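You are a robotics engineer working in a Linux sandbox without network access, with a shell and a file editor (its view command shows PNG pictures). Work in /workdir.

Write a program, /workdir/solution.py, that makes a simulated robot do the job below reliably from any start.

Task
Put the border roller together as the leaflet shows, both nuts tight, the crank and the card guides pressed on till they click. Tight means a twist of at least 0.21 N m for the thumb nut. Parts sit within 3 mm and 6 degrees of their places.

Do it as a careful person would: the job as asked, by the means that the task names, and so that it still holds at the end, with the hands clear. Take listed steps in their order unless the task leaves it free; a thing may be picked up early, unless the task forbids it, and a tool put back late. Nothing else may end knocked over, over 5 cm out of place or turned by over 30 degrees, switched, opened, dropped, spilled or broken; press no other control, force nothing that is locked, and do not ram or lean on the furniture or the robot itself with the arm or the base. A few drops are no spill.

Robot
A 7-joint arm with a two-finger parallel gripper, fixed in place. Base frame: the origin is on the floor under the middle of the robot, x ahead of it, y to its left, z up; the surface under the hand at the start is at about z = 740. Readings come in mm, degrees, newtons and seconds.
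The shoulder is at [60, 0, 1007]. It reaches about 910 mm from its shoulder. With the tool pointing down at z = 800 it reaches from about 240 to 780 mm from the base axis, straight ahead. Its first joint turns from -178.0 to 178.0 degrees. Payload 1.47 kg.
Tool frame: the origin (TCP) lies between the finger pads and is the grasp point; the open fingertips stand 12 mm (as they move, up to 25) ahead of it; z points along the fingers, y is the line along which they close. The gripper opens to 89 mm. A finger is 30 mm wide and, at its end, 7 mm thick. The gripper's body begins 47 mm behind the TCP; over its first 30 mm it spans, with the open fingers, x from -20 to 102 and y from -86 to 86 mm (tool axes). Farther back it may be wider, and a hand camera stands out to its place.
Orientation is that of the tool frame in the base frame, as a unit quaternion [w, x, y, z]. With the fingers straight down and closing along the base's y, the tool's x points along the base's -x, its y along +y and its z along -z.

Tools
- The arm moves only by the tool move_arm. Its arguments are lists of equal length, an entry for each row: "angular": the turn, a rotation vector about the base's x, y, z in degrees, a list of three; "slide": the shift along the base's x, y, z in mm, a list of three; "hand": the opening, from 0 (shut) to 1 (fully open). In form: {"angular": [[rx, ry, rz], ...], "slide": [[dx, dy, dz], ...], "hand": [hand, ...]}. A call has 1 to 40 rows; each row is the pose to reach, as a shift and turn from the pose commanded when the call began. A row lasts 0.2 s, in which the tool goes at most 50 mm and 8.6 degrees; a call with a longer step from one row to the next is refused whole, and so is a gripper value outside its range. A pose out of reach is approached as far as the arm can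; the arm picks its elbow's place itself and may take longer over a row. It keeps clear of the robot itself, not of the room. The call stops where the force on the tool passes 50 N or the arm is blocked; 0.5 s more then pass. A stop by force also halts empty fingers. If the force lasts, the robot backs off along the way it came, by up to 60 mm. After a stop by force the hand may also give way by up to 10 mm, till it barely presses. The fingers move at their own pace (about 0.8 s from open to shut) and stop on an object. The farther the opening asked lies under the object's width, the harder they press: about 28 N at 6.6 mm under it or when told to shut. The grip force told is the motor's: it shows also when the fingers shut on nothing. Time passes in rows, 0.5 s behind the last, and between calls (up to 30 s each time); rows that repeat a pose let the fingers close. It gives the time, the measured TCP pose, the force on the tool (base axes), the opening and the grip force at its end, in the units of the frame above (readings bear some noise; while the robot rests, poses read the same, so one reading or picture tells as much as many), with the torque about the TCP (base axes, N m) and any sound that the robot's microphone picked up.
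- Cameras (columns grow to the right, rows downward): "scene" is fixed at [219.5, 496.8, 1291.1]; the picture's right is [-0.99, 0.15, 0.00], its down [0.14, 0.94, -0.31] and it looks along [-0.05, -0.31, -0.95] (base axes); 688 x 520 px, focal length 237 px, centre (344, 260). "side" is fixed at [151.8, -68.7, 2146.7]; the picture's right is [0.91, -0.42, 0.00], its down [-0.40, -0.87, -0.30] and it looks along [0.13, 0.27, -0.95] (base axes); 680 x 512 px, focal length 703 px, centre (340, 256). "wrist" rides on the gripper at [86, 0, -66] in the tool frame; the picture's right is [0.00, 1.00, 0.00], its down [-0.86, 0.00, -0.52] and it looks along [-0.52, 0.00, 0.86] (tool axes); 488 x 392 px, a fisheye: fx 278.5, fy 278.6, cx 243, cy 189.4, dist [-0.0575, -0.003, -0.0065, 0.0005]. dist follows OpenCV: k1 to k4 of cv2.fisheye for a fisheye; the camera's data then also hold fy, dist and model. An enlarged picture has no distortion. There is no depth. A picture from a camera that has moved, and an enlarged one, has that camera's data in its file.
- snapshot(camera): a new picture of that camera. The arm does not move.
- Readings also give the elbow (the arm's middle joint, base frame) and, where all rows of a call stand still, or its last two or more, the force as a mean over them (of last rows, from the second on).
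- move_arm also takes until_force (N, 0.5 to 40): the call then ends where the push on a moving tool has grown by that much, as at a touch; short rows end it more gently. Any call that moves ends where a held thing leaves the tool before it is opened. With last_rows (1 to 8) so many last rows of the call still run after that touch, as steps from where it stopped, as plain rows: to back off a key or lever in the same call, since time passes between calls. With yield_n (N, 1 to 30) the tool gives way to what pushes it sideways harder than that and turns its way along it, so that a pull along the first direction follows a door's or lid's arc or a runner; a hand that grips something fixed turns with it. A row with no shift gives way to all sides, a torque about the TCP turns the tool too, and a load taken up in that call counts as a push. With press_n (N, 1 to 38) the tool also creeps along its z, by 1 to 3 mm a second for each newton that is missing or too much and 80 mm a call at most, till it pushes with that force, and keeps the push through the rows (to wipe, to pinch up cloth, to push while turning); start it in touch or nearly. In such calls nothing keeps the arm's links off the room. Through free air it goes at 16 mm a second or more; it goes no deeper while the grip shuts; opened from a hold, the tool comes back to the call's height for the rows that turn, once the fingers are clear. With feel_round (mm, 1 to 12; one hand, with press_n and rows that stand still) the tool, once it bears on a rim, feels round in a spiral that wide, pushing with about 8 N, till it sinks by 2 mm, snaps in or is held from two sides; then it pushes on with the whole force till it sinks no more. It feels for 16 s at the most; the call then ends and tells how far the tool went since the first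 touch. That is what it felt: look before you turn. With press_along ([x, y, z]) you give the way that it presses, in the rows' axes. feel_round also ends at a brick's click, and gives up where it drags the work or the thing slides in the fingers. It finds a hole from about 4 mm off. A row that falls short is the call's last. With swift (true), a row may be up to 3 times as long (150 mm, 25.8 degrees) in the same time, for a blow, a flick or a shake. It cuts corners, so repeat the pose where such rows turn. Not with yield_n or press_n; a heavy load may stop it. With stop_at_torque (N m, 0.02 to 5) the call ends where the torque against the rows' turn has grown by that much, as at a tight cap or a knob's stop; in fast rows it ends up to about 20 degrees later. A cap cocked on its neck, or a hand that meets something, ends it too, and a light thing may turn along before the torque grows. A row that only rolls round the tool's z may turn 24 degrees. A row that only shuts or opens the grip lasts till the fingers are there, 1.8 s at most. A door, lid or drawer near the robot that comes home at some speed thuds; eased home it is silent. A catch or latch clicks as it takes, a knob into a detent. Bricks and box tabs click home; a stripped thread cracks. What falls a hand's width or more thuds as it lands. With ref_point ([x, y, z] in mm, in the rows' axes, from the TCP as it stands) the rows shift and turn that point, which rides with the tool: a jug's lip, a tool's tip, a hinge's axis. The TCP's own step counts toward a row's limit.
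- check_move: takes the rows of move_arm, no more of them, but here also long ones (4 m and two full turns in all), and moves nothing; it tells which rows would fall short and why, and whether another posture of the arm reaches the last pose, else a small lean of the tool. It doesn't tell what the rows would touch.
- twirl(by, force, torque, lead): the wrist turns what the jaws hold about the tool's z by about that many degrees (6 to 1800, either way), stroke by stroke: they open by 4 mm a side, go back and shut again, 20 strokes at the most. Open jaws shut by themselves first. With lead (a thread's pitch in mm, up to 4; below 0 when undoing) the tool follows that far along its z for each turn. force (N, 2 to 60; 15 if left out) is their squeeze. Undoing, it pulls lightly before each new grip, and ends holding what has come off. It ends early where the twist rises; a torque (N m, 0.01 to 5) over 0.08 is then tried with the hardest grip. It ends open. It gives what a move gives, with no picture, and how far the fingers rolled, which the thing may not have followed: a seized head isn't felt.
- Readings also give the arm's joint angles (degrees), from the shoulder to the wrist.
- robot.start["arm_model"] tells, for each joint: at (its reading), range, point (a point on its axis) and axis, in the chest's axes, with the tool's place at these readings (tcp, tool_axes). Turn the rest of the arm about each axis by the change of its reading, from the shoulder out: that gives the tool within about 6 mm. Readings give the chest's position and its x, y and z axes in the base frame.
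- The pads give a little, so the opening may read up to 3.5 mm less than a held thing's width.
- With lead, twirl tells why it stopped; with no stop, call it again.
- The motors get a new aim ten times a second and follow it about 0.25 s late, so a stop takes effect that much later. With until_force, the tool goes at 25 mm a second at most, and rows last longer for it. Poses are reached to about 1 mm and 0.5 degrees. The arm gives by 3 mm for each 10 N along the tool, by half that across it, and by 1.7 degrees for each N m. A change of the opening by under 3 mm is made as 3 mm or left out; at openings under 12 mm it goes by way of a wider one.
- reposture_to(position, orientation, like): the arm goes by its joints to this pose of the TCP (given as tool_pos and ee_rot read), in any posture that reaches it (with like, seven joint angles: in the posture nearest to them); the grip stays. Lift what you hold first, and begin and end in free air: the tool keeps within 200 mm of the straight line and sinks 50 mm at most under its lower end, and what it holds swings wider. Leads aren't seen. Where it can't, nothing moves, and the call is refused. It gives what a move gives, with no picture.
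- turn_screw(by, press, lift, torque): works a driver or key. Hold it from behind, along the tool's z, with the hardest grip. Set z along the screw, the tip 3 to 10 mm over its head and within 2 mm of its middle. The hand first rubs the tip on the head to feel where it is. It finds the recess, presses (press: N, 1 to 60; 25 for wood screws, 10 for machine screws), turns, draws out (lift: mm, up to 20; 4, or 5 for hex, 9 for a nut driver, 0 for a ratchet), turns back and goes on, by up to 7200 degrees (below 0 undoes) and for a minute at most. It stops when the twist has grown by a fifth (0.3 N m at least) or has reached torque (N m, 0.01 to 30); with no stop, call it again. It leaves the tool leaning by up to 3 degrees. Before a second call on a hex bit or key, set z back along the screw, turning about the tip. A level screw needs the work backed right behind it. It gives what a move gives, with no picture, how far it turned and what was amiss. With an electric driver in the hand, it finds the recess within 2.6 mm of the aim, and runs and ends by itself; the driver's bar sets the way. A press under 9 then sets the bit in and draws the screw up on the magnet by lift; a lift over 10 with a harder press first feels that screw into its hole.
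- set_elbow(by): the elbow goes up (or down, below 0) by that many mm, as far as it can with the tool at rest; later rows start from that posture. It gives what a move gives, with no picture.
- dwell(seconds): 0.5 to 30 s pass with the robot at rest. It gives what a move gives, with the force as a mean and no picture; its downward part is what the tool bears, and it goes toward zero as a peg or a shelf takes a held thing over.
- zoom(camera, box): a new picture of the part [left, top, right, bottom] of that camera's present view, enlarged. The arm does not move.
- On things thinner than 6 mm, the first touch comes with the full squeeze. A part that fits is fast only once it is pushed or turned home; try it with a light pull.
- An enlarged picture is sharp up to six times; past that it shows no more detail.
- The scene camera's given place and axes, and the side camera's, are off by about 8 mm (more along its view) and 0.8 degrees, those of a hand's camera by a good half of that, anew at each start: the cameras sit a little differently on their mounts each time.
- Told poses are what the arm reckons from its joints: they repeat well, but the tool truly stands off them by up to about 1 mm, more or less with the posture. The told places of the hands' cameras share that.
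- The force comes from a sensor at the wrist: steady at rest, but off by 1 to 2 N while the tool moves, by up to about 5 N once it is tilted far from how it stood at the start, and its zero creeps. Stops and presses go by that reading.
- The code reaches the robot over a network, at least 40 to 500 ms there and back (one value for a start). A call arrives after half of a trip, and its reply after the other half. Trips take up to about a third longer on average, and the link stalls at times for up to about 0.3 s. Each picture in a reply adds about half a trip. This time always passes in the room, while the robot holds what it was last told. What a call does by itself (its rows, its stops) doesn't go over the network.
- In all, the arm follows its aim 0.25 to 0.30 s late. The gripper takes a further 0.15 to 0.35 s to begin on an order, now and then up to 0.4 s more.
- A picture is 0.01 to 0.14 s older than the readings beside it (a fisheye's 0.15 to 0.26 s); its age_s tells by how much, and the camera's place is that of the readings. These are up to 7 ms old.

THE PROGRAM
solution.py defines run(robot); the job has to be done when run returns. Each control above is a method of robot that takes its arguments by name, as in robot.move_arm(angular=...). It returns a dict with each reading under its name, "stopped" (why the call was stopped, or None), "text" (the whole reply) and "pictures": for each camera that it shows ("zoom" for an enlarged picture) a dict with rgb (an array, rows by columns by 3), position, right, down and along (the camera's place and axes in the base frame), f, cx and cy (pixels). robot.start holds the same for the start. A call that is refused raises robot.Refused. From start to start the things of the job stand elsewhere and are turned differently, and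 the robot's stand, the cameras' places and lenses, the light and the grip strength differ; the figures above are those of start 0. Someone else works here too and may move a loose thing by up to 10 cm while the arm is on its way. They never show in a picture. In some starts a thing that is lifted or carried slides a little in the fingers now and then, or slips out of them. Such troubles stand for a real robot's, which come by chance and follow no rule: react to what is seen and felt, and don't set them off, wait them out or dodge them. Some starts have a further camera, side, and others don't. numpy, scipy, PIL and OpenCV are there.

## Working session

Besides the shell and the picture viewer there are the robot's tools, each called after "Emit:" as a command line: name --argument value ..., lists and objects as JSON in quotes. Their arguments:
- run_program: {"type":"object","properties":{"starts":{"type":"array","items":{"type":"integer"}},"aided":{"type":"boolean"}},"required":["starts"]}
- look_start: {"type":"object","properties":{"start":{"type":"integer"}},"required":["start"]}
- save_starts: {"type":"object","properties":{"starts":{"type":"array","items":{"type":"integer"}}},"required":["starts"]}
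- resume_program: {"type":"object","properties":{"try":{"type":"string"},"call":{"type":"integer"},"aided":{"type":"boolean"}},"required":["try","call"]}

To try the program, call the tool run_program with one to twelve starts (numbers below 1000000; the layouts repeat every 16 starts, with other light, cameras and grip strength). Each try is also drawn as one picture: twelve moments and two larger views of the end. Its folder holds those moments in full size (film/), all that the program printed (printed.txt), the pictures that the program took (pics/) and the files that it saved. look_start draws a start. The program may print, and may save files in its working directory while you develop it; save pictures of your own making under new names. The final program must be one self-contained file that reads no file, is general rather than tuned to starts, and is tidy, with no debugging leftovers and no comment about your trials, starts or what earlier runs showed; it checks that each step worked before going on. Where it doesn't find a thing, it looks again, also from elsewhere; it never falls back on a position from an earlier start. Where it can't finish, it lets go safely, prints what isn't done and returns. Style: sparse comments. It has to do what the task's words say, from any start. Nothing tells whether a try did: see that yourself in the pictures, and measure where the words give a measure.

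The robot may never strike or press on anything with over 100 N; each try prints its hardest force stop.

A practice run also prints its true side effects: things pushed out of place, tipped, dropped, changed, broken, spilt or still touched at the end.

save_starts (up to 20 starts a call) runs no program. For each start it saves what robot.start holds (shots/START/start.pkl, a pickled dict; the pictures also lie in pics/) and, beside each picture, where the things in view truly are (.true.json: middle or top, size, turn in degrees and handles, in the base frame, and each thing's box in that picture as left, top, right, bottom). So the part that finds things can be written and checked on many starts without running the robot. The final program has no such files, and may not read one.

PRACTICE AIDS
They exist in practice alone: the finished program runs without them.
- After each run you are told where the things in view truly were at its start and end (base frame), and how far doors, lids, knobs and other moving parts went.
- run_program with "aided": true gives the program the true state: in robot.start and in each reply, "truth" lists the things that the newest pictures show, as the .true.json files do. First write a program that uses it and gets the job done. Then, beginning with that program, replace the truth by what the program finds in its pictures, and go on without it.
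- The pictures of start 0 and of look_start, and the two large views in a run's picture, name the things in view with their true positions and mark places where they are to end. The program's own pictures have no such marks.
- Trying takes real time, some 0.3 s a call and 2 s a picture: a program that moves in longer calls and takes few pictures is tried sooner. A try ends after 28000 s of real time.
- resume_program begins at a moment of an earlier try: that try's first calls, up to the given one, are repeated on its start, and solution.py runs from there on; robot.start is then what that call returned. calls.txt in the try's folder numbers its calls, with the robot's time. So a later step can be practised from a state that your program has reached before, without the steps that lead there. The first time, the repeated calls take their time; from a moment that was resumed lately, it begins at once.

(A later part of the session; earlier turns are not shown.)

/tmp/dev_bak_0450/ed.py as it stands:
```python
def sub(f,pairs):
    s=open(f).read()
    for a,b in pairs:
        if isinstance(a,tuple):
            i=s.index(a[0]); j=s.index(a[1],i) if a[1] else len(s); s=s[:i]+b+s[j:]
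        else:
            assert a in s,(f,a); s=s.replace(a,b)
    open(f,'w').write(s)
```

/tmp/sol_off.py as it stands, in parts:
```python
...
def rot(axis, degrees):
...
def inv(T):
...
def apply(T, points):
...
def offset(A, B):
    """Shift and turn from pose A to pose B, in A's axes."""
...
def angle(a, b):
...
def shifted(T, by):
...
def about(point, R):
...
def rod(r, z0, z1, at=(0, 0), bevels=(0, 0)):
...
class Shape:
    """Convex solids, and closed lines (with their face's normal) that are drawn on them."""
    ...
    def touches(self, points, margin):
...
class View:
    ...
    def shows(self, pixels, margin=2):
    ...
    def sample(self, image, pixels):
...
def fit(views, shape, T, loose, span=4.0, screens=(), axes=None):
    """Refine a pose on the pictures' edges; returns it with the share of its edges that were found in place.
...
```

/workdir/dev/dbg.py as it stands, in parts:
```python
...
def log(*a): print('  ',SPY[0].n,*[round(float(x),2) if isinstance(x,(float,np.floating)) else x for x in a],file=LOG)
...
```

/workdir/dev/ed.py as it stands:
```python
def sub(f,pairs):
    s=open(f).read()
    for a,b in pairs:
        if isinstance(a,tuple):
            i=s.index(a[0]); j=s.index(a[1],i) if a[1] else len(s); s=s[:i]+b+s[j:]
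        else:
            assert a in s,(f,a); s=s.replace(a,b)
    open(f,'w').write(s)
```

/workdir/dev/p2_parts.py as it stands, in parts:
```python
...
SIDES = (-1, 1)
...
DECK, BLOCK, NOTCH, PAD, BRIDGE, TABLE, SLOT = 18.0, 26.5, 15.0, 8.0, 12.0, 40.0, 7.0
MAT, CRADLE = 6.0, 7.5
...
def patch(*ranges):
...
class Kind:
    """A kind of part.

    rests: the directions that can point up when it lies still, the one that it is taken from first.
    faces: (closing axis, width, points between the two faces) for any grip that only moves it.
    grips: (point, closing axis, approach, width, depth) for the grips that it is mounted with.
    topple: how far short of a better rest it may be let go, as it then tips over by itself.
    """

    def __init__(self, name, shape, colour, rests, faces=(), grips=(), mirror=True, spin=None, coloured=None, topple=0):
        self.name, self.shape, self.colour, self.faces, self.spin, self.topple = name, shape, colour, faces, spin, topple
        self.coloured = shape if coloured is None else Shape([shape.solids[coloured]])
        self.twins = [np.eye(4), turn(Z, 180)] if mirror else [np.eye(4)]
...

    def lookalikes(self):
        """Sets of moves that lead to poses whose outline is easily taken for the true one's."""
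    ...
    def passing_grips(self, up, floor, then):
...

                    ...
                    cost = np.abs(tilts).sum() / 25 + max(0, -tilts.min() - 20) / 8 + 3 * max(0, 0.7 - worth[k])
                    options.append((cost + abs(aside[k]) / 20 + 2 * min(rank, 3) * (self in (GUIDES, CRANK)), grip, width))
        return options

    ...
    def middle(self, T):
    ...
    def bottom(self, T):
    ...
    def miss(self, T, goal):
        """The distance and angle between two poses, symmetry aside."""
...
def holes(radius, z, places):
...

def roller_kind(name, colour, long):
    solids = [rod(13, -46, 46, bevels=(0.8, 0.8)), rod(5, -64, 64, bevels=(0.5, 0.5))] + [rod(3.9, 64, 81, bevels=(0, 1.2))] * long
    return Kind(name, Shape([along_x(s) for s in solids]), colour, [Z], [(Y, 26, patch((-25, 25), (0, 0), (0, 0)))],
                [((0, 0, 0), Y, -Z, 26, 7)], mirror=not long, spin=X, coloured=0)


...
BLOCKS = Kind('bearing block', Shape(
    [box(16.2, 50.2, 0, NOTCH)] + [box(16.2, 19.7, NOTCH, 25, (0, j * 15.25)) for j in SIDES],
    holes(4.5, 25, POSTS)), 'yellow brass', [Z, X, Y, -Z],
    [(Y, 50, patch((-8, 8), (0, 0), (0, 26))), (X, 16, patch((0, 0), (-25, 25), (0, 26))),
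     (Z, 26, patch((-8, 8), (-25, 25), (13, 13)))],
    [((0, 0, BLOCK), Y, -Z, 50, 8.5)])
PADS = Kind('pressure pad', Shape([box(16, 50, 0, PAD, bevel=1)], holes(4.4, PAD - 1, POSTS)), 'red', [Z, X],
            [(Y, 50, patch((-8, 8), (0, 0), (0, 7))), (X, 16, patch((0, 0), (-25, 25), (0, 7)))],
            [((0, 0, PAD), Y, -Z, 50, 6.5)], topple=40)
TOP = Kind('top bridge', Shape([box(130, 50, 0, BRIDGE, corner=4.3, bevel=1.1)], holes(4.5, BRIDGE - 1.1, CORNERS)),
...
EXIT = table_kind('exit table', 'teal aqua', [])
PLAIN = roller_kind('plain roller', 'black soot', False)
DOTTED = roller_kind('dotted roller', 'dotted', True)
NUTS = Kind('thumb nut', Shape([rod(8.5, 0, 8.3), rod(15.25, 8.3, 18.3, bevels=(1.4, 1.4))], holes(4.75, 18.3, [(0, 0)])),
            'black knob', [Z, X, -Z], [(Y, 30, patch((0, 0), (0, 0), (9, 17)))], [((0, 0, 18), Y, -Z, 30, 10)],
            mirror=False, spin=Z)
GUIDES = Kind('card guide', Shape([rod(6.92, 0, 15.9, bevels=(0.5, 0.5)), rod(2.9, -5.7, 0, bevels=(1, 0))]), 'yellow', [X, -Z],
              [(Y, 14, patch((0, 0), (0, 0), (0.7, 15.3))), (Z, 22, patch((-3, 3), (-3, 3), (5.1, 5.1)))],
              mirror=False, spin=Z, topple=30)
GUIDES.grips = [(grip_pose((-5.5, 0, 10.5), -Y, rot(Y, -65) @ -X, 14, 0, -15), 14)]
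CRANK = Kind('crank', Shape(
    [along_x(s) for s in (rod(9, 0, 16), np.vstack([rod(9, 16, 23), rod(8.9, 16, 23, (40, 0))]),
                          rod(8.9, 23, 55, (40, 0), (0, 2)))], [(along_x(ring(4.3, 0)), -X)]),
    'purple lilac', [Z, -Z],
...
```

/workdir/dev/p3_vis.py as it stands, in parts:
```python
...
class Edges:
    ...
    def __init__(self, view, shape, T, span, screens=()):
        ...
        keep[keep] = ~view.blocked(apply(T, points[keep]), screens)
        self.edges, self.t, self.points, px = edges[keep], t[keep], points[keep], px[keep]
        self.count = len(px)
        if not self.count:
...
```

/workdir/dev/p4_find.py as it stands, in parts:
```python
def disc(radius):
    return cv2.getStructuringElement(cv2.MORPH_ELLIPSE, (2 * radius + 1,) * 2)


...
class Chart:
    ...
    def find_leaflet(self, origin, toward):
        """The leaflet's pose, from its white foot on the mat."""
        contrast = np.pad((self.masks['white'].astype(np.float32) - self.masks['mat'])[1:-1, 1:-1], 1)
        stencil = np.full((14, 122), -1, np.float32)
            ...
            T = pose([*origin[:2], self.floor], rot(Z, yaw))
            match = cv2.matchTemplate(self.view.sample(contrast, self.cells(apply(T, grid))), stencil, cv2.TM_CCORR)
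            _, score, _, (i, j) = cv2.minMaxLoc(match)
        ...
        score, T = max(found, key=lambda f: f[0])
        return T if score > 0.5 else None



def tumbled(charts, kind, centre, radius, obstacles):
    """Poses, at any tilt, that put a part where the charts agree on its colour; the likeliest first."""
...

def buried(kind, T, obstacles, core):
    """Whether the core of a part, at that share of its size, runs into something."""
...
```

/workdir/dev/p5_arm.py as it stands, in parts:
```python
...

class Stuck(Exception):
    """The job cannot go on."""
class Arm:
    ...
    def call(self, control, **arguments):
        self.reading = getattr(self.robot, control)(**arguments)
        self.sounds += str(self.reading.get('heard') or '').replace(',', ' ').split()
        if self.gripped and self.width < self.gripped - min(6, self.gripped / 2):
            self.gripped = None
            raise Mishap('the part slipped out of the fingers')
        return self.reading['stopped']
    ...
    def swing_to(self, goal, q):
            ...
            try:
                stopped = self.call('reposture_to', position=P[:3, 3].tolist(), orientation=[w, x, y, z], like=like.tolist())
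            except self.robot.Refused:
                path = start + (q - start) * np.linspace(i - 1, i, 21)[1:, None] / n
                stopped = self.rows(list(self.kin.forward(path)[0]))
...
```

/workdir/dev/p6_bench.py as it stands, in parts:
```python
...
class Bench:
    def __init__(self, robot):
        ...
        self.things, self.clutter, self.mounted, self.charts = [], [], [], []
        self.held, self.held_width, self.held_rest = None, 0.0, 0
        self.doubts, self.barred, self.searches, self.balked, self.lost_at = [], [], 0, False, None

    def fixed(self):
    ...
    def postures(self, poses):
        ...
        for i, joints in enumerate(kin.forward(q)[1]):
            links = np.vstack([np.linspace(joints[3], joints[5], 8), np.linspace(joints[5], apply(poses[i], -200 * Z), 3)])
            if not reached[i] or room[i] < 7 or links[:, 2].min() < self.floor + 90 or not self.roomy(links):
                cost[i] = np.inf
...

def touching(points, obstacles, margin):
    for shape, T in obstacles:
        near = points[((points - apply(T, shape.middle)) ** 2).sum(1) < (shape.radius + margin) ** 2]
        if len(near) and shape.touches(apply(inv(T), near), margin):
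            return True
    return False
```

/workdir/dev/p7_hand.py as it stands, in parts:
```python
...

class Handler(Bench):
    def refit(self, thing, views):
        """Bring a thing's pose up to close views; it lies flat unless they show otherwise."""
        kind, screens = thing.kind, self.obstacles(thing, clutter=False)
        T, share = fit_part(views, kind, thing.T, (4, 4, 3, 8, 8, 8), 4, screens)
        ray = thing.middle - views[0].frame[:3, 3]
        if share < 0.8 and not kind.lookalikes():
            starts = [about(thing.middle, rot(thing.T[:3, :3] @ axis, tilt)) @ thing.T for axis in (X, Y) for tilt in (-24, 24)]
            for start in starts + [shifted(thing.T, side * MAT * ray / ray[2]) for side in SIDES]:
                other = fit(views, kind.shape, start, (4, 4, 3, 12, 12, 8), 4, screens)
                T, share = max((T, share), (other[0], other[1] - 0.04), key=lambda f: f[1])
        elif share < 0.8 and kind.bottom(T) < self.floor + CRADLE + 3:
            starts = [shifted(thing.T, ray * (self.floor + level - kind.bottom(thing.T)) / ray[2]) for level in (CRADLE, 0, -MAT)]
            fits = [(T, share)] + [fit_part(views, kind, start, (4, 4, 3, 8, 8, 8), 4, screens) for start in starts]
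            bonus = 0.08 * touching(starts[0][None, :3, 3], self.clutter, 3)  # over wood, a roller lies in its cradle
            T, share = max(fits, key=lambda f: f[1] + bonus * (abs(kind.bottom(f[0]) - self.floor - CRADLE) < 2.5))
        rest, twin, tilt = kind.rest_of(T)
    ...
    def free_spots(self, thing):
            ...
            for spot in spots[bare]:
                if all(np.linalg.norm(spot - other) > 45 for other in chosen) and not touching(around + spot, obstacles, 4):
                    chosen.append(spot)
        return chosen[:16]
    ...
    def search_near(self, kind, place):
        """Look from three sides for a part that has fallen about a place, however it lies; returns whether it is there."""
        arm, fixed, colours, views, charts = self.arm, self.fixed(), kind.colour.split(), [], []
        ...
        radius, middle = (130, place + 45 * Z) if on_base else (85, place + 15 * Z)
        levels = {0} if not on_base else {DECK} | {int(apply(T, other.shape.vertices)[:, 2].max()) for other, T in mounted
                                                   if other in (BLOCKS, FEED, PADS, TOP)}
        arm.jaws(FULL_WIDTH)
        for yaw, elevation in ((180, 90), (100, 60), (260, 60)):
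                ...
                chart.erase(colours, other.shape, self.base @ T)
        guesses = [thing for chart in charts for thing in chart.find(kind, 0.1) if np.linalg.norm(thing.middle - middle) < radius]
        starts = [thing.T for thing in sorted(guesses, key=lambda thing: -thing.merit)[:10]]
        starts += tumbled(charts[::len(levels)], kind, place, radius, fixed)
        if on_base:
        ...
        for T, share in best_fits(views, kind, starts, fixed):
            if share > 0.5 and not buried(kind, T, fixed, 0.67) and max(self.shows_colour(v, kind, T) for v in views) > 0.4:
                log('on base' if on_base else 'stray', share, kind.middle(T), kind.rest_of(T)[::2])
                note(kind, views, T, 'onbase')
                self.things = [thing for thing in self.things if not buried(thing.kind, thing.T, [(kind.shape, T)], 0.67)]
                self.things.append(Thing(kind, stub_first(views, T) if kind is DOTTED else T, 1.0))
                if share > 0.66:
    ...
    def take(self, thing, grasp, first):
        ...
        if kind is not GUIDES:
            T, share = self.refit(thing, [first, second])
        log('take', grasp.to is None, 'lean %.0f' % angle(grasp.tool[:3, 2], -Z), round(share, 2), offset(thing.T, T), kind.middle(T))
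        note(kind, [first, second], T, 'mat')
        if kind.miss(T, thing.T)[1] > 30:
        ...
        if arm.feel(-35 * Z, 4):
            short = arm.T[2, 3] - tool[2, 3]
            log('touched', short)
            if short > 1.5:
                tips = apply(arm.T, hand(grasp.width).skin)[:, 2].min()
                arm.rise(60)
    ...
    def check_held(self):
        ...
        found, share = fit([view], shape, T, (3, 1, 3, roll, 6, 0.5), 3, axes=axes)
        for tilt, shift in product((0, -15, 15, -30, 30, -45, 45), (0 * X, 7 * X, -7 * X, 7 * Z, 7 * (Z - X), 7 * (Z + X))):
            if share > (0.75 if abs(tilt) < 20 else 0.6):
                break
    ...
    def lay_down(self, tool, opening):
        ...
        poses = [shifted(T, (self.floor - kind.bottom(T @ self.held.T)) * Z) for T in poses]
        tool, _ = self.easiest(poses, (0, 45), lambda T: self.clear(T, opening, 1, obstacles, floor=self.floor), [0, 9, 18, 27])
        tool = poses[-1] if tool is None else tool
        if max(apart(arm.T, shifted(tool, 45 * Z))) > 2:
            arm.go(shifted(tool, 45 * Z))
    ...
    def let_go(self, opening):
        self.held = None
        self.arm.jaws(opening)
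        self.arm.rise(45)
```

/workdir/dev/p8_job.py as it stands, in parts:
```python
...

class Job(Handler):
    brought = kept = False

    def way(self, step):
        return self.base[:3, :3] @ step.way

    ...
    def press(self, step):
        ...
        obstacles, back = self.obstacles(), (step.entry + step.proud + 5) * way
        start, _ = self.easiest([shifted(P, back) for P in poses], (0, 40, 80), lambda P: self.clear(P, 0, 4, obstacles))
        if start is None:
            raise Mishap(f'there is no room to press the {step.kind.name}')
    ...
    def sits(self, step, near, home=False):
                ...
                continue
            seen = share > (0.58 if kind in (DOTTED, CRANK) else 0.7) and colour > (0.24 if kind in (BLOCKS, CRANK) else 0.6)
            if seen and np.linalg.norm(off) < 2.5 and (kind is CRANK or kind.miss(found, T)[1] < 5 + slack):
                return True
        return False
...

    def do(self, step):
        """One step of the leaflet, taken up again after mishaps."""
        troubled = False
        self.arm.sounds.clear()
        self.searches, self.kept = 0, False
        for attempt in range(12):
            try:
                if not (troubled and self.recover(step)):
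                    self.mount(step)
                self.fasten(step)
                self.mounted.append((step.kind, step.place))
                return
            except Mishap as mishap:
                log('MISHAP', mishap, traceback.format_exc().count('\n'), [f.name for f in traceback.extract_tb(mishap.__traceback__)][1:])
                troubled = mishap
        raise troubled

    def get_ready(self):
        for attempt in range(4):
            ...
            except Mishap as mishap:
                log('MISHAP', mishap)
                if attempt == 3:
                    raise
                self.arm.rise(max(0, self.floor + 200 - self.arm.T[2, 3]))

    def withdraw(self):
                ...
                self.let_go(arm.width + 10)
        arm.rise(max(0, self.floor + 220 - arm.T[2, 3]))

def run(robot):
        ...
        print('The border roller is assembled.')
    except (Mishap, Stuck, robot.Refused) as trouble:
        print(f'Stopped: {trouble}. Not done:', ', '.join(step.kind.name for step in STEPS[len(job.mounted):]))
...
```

```bash
cd /workdir/dev && cat > /tmp/e1.py <<'EOF'
from ed import sub
sub('p2_parts.py', [
("""        self.name, self.shape, self.colour, self.faces, self.spin, self.topple = name, shape, colour, faces, spin, topple
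""", """        self.name, self.shape, self.colour = name, shape, colour
        self.faces, self.spin, self.topple = faces, spin, topple
"""),
("""                    options.append((cost + abs(aside[k]) / 20 + 2 * min(rank, 3) * (self in (GUIDES, CRANK)), grip, width))
""", """                    cost += abs(aside[k]) / 20 + 2 * min(rank, 3) * (self in (GUIDES, CRANK))
                    options.append((cost, grip, width))
"""),
("""    solids = [rod(13, -46, 46, bevels=(0.8, 0.8)), rod(5, -64, 64, bevels=(0.5, 0.5))] + [rod(3.9, 64, 81, bevels=(0, 1.2))] * long
""", """    solids = [rod(13, -46, 46, bevels=(0.8, 0.8)), rod(5, -64, 64, bevels=(0.5, 0.5))]
    if stub:
        solids.append(rod(3.9, 64, 81, bevels=(0, 1.2)))
"""),
("def roller_kind(name, colour, long):", "def roller_kind(name, colour, stub):"),
("mirror=not long,", "mirror=not stub,"),
("roller_kind('plain roller', 'black soot', False)", "roller_kind('plain roller', 'black soot', stub=False)"),
("roller_kind('dotted roller', 'dotted', True)", "roller_kind('dotted roller', 'dotted', stub=True)"),
(("NUTS = Kind(", "GUIDES.grips"), """NUTS = Kind('thumb nut', Shape(
    [rod(8.5, 0, 8.3), rod(15.25, 8.3, 18.3, bevels=(1.4, 1.4))], holes(4.75, 18.3, [(0, 0)])),
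    'black knob', [Z, X, -Z], [(Y, 30, patch((0, 0), (0, 0), (9, 17)))], [((0, 0, 18), Y, -Z, 30, 10)],
    mirror=False, spin=Z)
GUIDES = Kind('card guide', Shape(
    [rod(6.92, 0, 15.9, bevels=(0.5, 0.5)), rod(2.9, -5.7, 0, bevels=(1, 0))]), 'yellow', [X, -Z],
    [(Y, 14, patch((0, 0), (0, 0), (0.7, 15.3))), (Z, 22, patch((-3, 3), (-3, 3), (5.1, 5.1)))],
    mirror=False, spin=Z, topple=30)
"""),
("""    rests: the directions that can point up""", """    colour: the names of the colour masks in which it shows.
    rests: the directions that can point up"""),
("""    topple: how far short""", """    mirror, spin: whether half a turn about z leaves it the same; the axis that it is round about.
    coloured: the one solid that bears the colour, if not all do.
    topple: how far short"""),
])
sub('p4_find.py', [
("def disc(radius):", "# ---------------------------------------------------------------- finding parts by their colour\n\ndef disc(radius):"),
("""        return T if score > 0.5 else None



def""", """        return T if score > 0.5 else None


def"""),
("""        contrast = np.pad((self.masks['white']""", """        signed = np.pad((self.masks['white']"""),
("self.view.sample(contrast, self.cells", "self.view.sample(signed, self.cells"),
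("""def buried(kind""", """def touching(points, obstacles, margin):
    for shape, T in obstacles:
        near = points[((points - apply(T, shape.middle)) ** 2).sum(1) < (shape.radius + margin) ** 2]
        if len(near) and shape.touches(apply(inv(T), near), margin):
            return True
    return False


def buried(kind"""),
])
sub('p5_arm.py', [
("""                stopped = self.call('reposture_to', position=P[:3, 3].tolist(), orientation=[w, x, y, z], like=like.tolist())
""", """                stopped = self.call('reposture_to', position=P[:3, 3].tolist(), orientation=[w, x, y, z],
                                    like=like.tolist())
"""),
])
sub('p6_bench.py', [
("""            links = np.vstack([np.linspace(joints[3], joints[5], 8), np.linspace(joints[5], apply(poses[i], -200 * Z), 3)])
""", """            elbow, wrist, flange = joints[3], joints[5], apply(poses[i], -200 * Z)
            links = np.vstack([np.linspace(elbow, wrist, 8), np.linspace(wrist, flange, 3)])
"""),
(("\n\ndef touching(", None), ""),
])
sub('p7_hand.py', [
(("        if share < 0.8 and not kind.lookalikes():", "            fits = [(T, share)] + [fit_part"),
"""        if share < 0.8 and not kind.lookalikes():
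            starts = [about(thing.middle, rot(thing.T[:3, k], 24 * side)) @ thing.T for k in (0, 1) for side in SIDES]
            for start in starts + [shifted(thing.T, side * MAT * ray / ray[2]) for side in SIDES]:
                other = fit(views, kind.shape, start, (4, 4, 3, 12, 12, 8), 4, screens)
                T, share = max((T, share), (other[0], other[1] - 0.04), key=lambda f: f[1])
        elif share < 0.8 and kind.bottom(T) < self.floor + CRADLE + 3:
            drop = self.floor - kind.bottom(thing.T)
            starts = [shifted(thing.T, ray * (drop + level) / ray[2]) for level in (CRADLE, 0, -MAT)]
"""),
("""            bonus = 0.08 * touching(starts[0][None, :3, 3], self.clutter, 3)  # over wood, a roller lies in its cradle
""", """            bonus = 0.08 * touching(starts[0][None, :3, 3], self.clutter, 3)  # over wood, it lies in the cradle
"""),
("""                if all(np.linalg.norm(spot - other) > 45 for other in chosen) and not touching(around + spot, obstacles, 4):
""", """                new = all(np.linalg.norm(spot - other) > 45 for other in chosen)
                if new and not touching(around + spot, obstacles, 4):
"""),
('''"""Look from three sides for a part that has fallen about a place, however it lies; returns whether it is there."""''',
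 '''"""Look from three sides for a part that has fallen about a place; returns whether it is there."""'''),
("""        levels = {0} if not on_base else {DECK} | {int(apply(T, other.shape.vertices)[:, 2].max()) for other, T in mounted
                                                   if other in (BLOCKS, FEED, PADS, TOP)}
""", """        tops = {int(T[2, 3] + other.shape.high[2]) for other, T in mounted if other in (BLOCKS, FEED, PADS, TOP)}
        levels = {DECK} | tops if on_base else {0}
"""),
("""        guesses = [thing for chart in charts for thing in chart.find(kind, 0.1) if np.linalg.norm(thing.middle - middle) < radius]
""", """        guesses = [thing for chart in charts for thing in chart.find(kind, 0.1)
                   if np.linalg.norm(thing.middle - middle) < radius]
"""),
("""            if share > 0.5 and not buried(kind, T, fixed, 0.67) and max(self.shows_colour(v, kind, T) for v in views) > 0.4:
""", """            if share > 0.5 and not buried(kind, T, fixed, 0.67) and any(
                    self.shows_colour(view, kind, T) > 0.4 for view in views):
"""),
("""                self.things = [thing for thing in self.things if not buried(thing.kind, thing.T, [(kind.shape, T)], 0.67)]
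""", """                self.things = [old for old in self.things if not buried(old.kind, old.T, [(kind.shape, T)], 0.67)]
"""),
("""        for tilt, shift in product((0, -15, 15, -30, 30, -45, 45), (0 * X, 7 * X, -7 * X, 7 * Z, 7 * (Z - X), 7 * (Z + X))):
""", """        for tilt, shift in product((0, -15, 15, -30, 30, -45, 45), 7 * np.array([0 * X, X, -X, Z, Z - X, Z + X])):
"""),
("""        tool, _ = self.easiest(poses, (0, 45), lambda T: self.clear(T, opening, 1, obstacles, floor=self.floor), [0, 9, 18, 27])
""", """        tool, _ = self.easiest(poses, (0, 45), lambda T: self.clear(T, opening, 1, obstacles, floor=self.floor),
                               [0, 9, 18, 27])
"""),
("""            T, share = self.refit(thing, [first, second])
        log('take', grasp.to is None, 'lean %.0f' % angle(grasp.tool[:3, 2], -Z), round(share, 2), offset(thing.T, T), kind.middle(T))
""", """            T, _ = self.refit(thing, [first, second])
        log('take', grasp.to is None, 'lean %.0f' % angle(grasp.tool[:3, 2], -Z), round(share, 2), offset(thing.T, T), kind.middle(T))
"""),
("""            short = arm.T[2, 3] - tool[2, 3]
            log('touched', short)
            if short > 1.5:
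""", """            log('touched', arm.T[2, 3] - tool[2, 3])
            if arm.T[2, 3] > tool[2, 3] + 1.5:
"""),
])
sub('p8_job.py', [
("""        start, _ = self.easiest([shifted(P, back) for P in poses], (0, 40, 80), lambda P: self.clear(P, 0, 4, obstacles))
""", """        poses = [shifted(P, back) for P in poses]
        start, _ = self.easiest(poses, (0, 40, 80), lambda P: self.clear(P, 0, 4, obstacles))
"""),
("""            seen = share > (0.58 if kind in (DOTTED, CRANK) else 0.7) and colour > (0.24 if kind in (BLOCKS, CRANK) else 0.6)
            if seen and np.linalg.norm(off) < 2.5 and (kind is CRANK or kind.miss(found, T)[1] < 5 + slack):
""", """            outlined = share > (0.58 if kind in (DOTTED, CRANK) else 0.7)
            coloured = colour > (0.24 if kind in (BLOCKS, CRANK) else 0.6)
            straight = kind is CRANK or kind.miss(found, T)[1] < 5 + slack
            if outlined and coloured and straight and np.linalg.norm(off) < 2.5:
"""),
])
EOF
python3 /tmp/e1.py && awk 'length>120 && $1 !~ /^(log|note)\(/ {print FILENAME":"FNR": "length": "$0}' p[1-8]_*.py; tail -5 p6_bench.py; grep -n "self\.\(lines\|lens\|camera\|at\b\|range\|told\|rgb\|grey\|spin\|felt\|sure\)" p[1-8]_*.py | wc -l
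```

```text
    for shape, T in obstacles:
        near = points[((points - apply(T, shape.middle)) ** 2).sum(1) < (shape.radius + margin) ** 2]
        if len(near) and shape.touches(apply(inv(T), near), margin):
            return True
    return False
33Traceback (most recent call last):
  File "/tmp/e1.py", line 1, in <module>
    from ed import sub
ModuleNotFoundError: No module named 'ed'
```

```bash
cd /workdir/dev && PYTHONPATH=. python3 /tmp/e1.py && awk 'length>120 && $1 !~ /^(log|note)\(/ {print FILENAME":"FNR": "length": "$0}' p[1-8]_*.py; tail -5 p6_bench.py
```

```text
            frame = cv2.minAreaRect(contour)
            if 20 < min(frame[1]) and max(frame[1]) < 170 and cv2.contourArea(contour) > 900:
                corners = chart.place(cv2.approxPolyDP(cv2.convexHull(contour), 1, True)[:, 0])
                height = 28 if min(frame[1]) > 60 else 13
                self.clutter.append((Shape([np.vstack([corners - 10 * Z, corners + (height - 10) * Z])]), np.eye(4)))
```

```bash
cd /workdir/dev && cat > /tmp/e2.py <<'EOF'
from ed import sub
sub('p5_arm.py', [
('''class Stuck(Exception):''', '''class Refusal(Mishap):
    """The robot would not make a move."""


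class Stuck(Exception):'''),
("""        self.reading = getattr(self.robot, control)(**arguments)
""", """        try:
            self.reading = getattr(self.robot, control)(**arguments)
        except self.robot.Refused as refusal:
            raise Refusal(f'a move was refused ({refusal})') from refusal
"""),
("            except self.robot.Refused:\n                path", "            except Refusal:\n                path"),
])
sub('p8_job.py', [
("""class Job(Handler):
    brought = kept = False
""", """class Job(Handler):
    def __init__(self, robot):
        super().__init__(robot)
        self.brought = self.kept = False
"""),
(("    def do(self, step):", "    def get_ready"), '''    def do(self, step):
        """One step of the leaflet, taken up again after mishaps."""
        self.arm.sounds.clear()
        self.searches, self.kept = 0, False
        for attempt in range(12):
            try:
                if not (attempt and self.recover(step)):
                    self.mount(step)
                self.fasten(step)
                self.mounted.append((step.kind, step.place))
                return
            except Mishap as mishap:
                log('MISHAP', mishap, [f.name for f in traceback.extract_tb(mishap.__traceback__)][1:])
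                print(f'With the {step.kind.name}: {mishap}.')
        raise Stuck(f'the {step.kind.name} could not be mounted')

'''),
("""                log('MISHAP', mishap)
                if attempt == 3:
                    raise
                self.arm.rise(max(0, self.floor + 200 - self.arm.T[2, 3]))
""", """                log('MISHAP', mishap)
                print(f'Looking over the bench: {mishap}.')
                self.arm.rise(self.floor + 200 - self.arm.T[2, 3])
        raise Stuck('the bench could not be measured')
"""),
("        arm.rise(max(0, self.floor + 220 - arm.T[2, 3]))", "        arm.rise(self.floor + 220 - arm.T[2, 3])"),
("    except (Mishap, Stuck, robot.Refused) as trouble:", "    except Exception as trouble:"),
])
sub('p6_bench.py', [
("""        self.doubts, self.barred, self.searches, self.balked, self.lost_at = [], [], 0, False, None
""", ""),
("        self.held, self.held_width, self.held_rest = None, 0.0, 0\n", "        self.held = None\n"),
])
sub('p7_hand.py', [
("""class Handler(Bench):
""", """class Handler(Bench):
    def __init__(self, robot):
        super().__init__(robot)
        self.held_width, self.held_rest, self.lost_at = 0.0, 0, None
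        self.doubts, self.barred, self.searches, self.balked = [], [], 0, False

"""),
])
EOF
PYTHONPATH=. python3 /tmp/e2.py && grep -n "doubts\|barred\|searches\|balked\|lost_at\|held_width\|held_rest" p6_bench.py
cat > fin.py <<'EOF'
"""Builds the final solution.py from p1..p8 without the log/note lines, and lints it."""
import ast, glob, re, sys, builtins
parts = [open(f).read().strip('\n') for f in sorted(glob.glob('/workdir/dev/p[1-8]_*.py'))]
src = '\n\n\n'.join(parts) + '\n'
src = ''.join(l for l in src.splitlines(True) if not re.match(r'\s*(log|note)\(', l))
out = sys.argv[1] if len(sys.argv) > 1 else '/workdir/solution.py'
open(out, 'w').write(src)
tree = ast.parse(src)
loads = {n.id for n in ast.walk(tree) if isinstance(n, ast.Name) and isinstance(n.ctx, ast.Load)}
attrs = {n.attr for n in ast.walk(tree) if isinstance(n, ast.Attribute) and isinstance(n.ctx, ast.Load)}
stored = {n.attr for n in ast.walk(tree) if isinstance(n, ast.Attribute) and isinstance(n.ctx, ast.Store)}
print('attrs never read', stored - attrs)
known = set(dir(builtins))
for n in ast.walk(tree):
    if isinstance(n, (ast.FunctionDef, ast.ClassDef)):
        known.add(n.name)
        if n.name not in loads | attrs and not n.name.startswith('__'): print('unused def', n.name)
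    if isinstance(n, (ast.Import, ast.ImportFrom)):
        for a in n.names:
            known.add(a.asname or a.name)
            if (a.asname or a.name) not in loads: print('unused import', a.name)
    if isinstance(n, ast.Name) and isinstance(n.ctx, ast.Store): known.add(n.id)
    if isinstance(n, ast.arg): known.add(n.arg)
    if isinstance(n, ast.ExceptHandler) and n.name: known.add(n.name)
    if isinstance(n, ast.FunctionDef):
        l = {m.id for m in ast.walk(n) if isinstance(m, ast.Name) and isinstance(m.ctx, ast.Load)}
        s = {m.id for m in ast.walk(n) if isinstance(m, ast.Name) and isinstance(m.ctx, ast.Store)} | {a.arg for a in n.args.args}
        if s - l - {'_', 'self'}: print('unused in', n.name, s - l - {'_', 'self'})
print('undefined', loads - known)
for n in tree.body:
    if isinstance(n, ast.Assign):
        for m in ast.walk(n):
            if isinstance(m, ast.Name) and isinstance(m.ctx, ast.Store) and m.id not in loads: print('unused global', m.id)
print(len(src.splitlines()), 'lines; longest', max(map(len, src.splitlines())))
EOF
python3 fin.py; cd /workdir; python3 -c "import solution"; grep -n "#" solution.py
```

```text
attrs never read {'t', 'edges'}
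unused def run
undefined set()
unused global _
2163 lines; longest 120
20:# ---------------------------------------------------------------- poses
105:# ---------------------------------------------------------------- shapes
225:# ---------------------------------------------------------------- the kit
456:# ---------------------------------------------------------------- pictures
680:# ---------------------------------------------------------------- finding parts by their colour
812:                if kind is FEED and rest in (1, 2):  # in the shade, white is as grey as the mat
931:# ---------------------------------------------------------------- the arm
1138:# ---------------------------------------------------------------- the bench: what lies where, and free ways
1414:# ---------------------------------------------------------------- taking parts and laying them down
1449:            bonus = 0.08 * touching(starts[0][None, :3, 3], self.clutter, 3)  # over wood, it lies in the cradle
1791:        roll = 8 if held.kind is CRANK else 0.3  # it is held by two round ends
1846:# ---------------------------------------------------------------- the job
```

```bash
cd /workdir/dev && cat > /tmp/e3.py <<'EOF'
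from ed import sub
sub('p3_vis.py', [
("        self.edges, self.t, self.points, px = edges[keep], t[keep], points[keep], px[keep]\n", "        self.points, px = points[keep], px[keep]\n"),
])
EOF
PYTHONPATH=. python3 /tmp/e3.py && python3 fin.py && cd /workdir && python3 -c "import solution" && grep -n "open(\|pickle\|truth\|log(\|note(" solution.py
```

```text
attrs never read set()
unused def run
undefined set()
unused global _
2163 lines; longest 120
478:        self.tones = cv2.GaussianBlur(np.log(self.rgb.astype(np.float32) + 25), (0, 0), 0.9)
576:    for span in np.geomspace(span, 0.6, int(3 * np.log(span / 0.6)) + 2):
693:    level = np.log(pixels.mean(1))
704:    dy, dx = np.gradient(np.log(smooth.mean(2) + 25))
```

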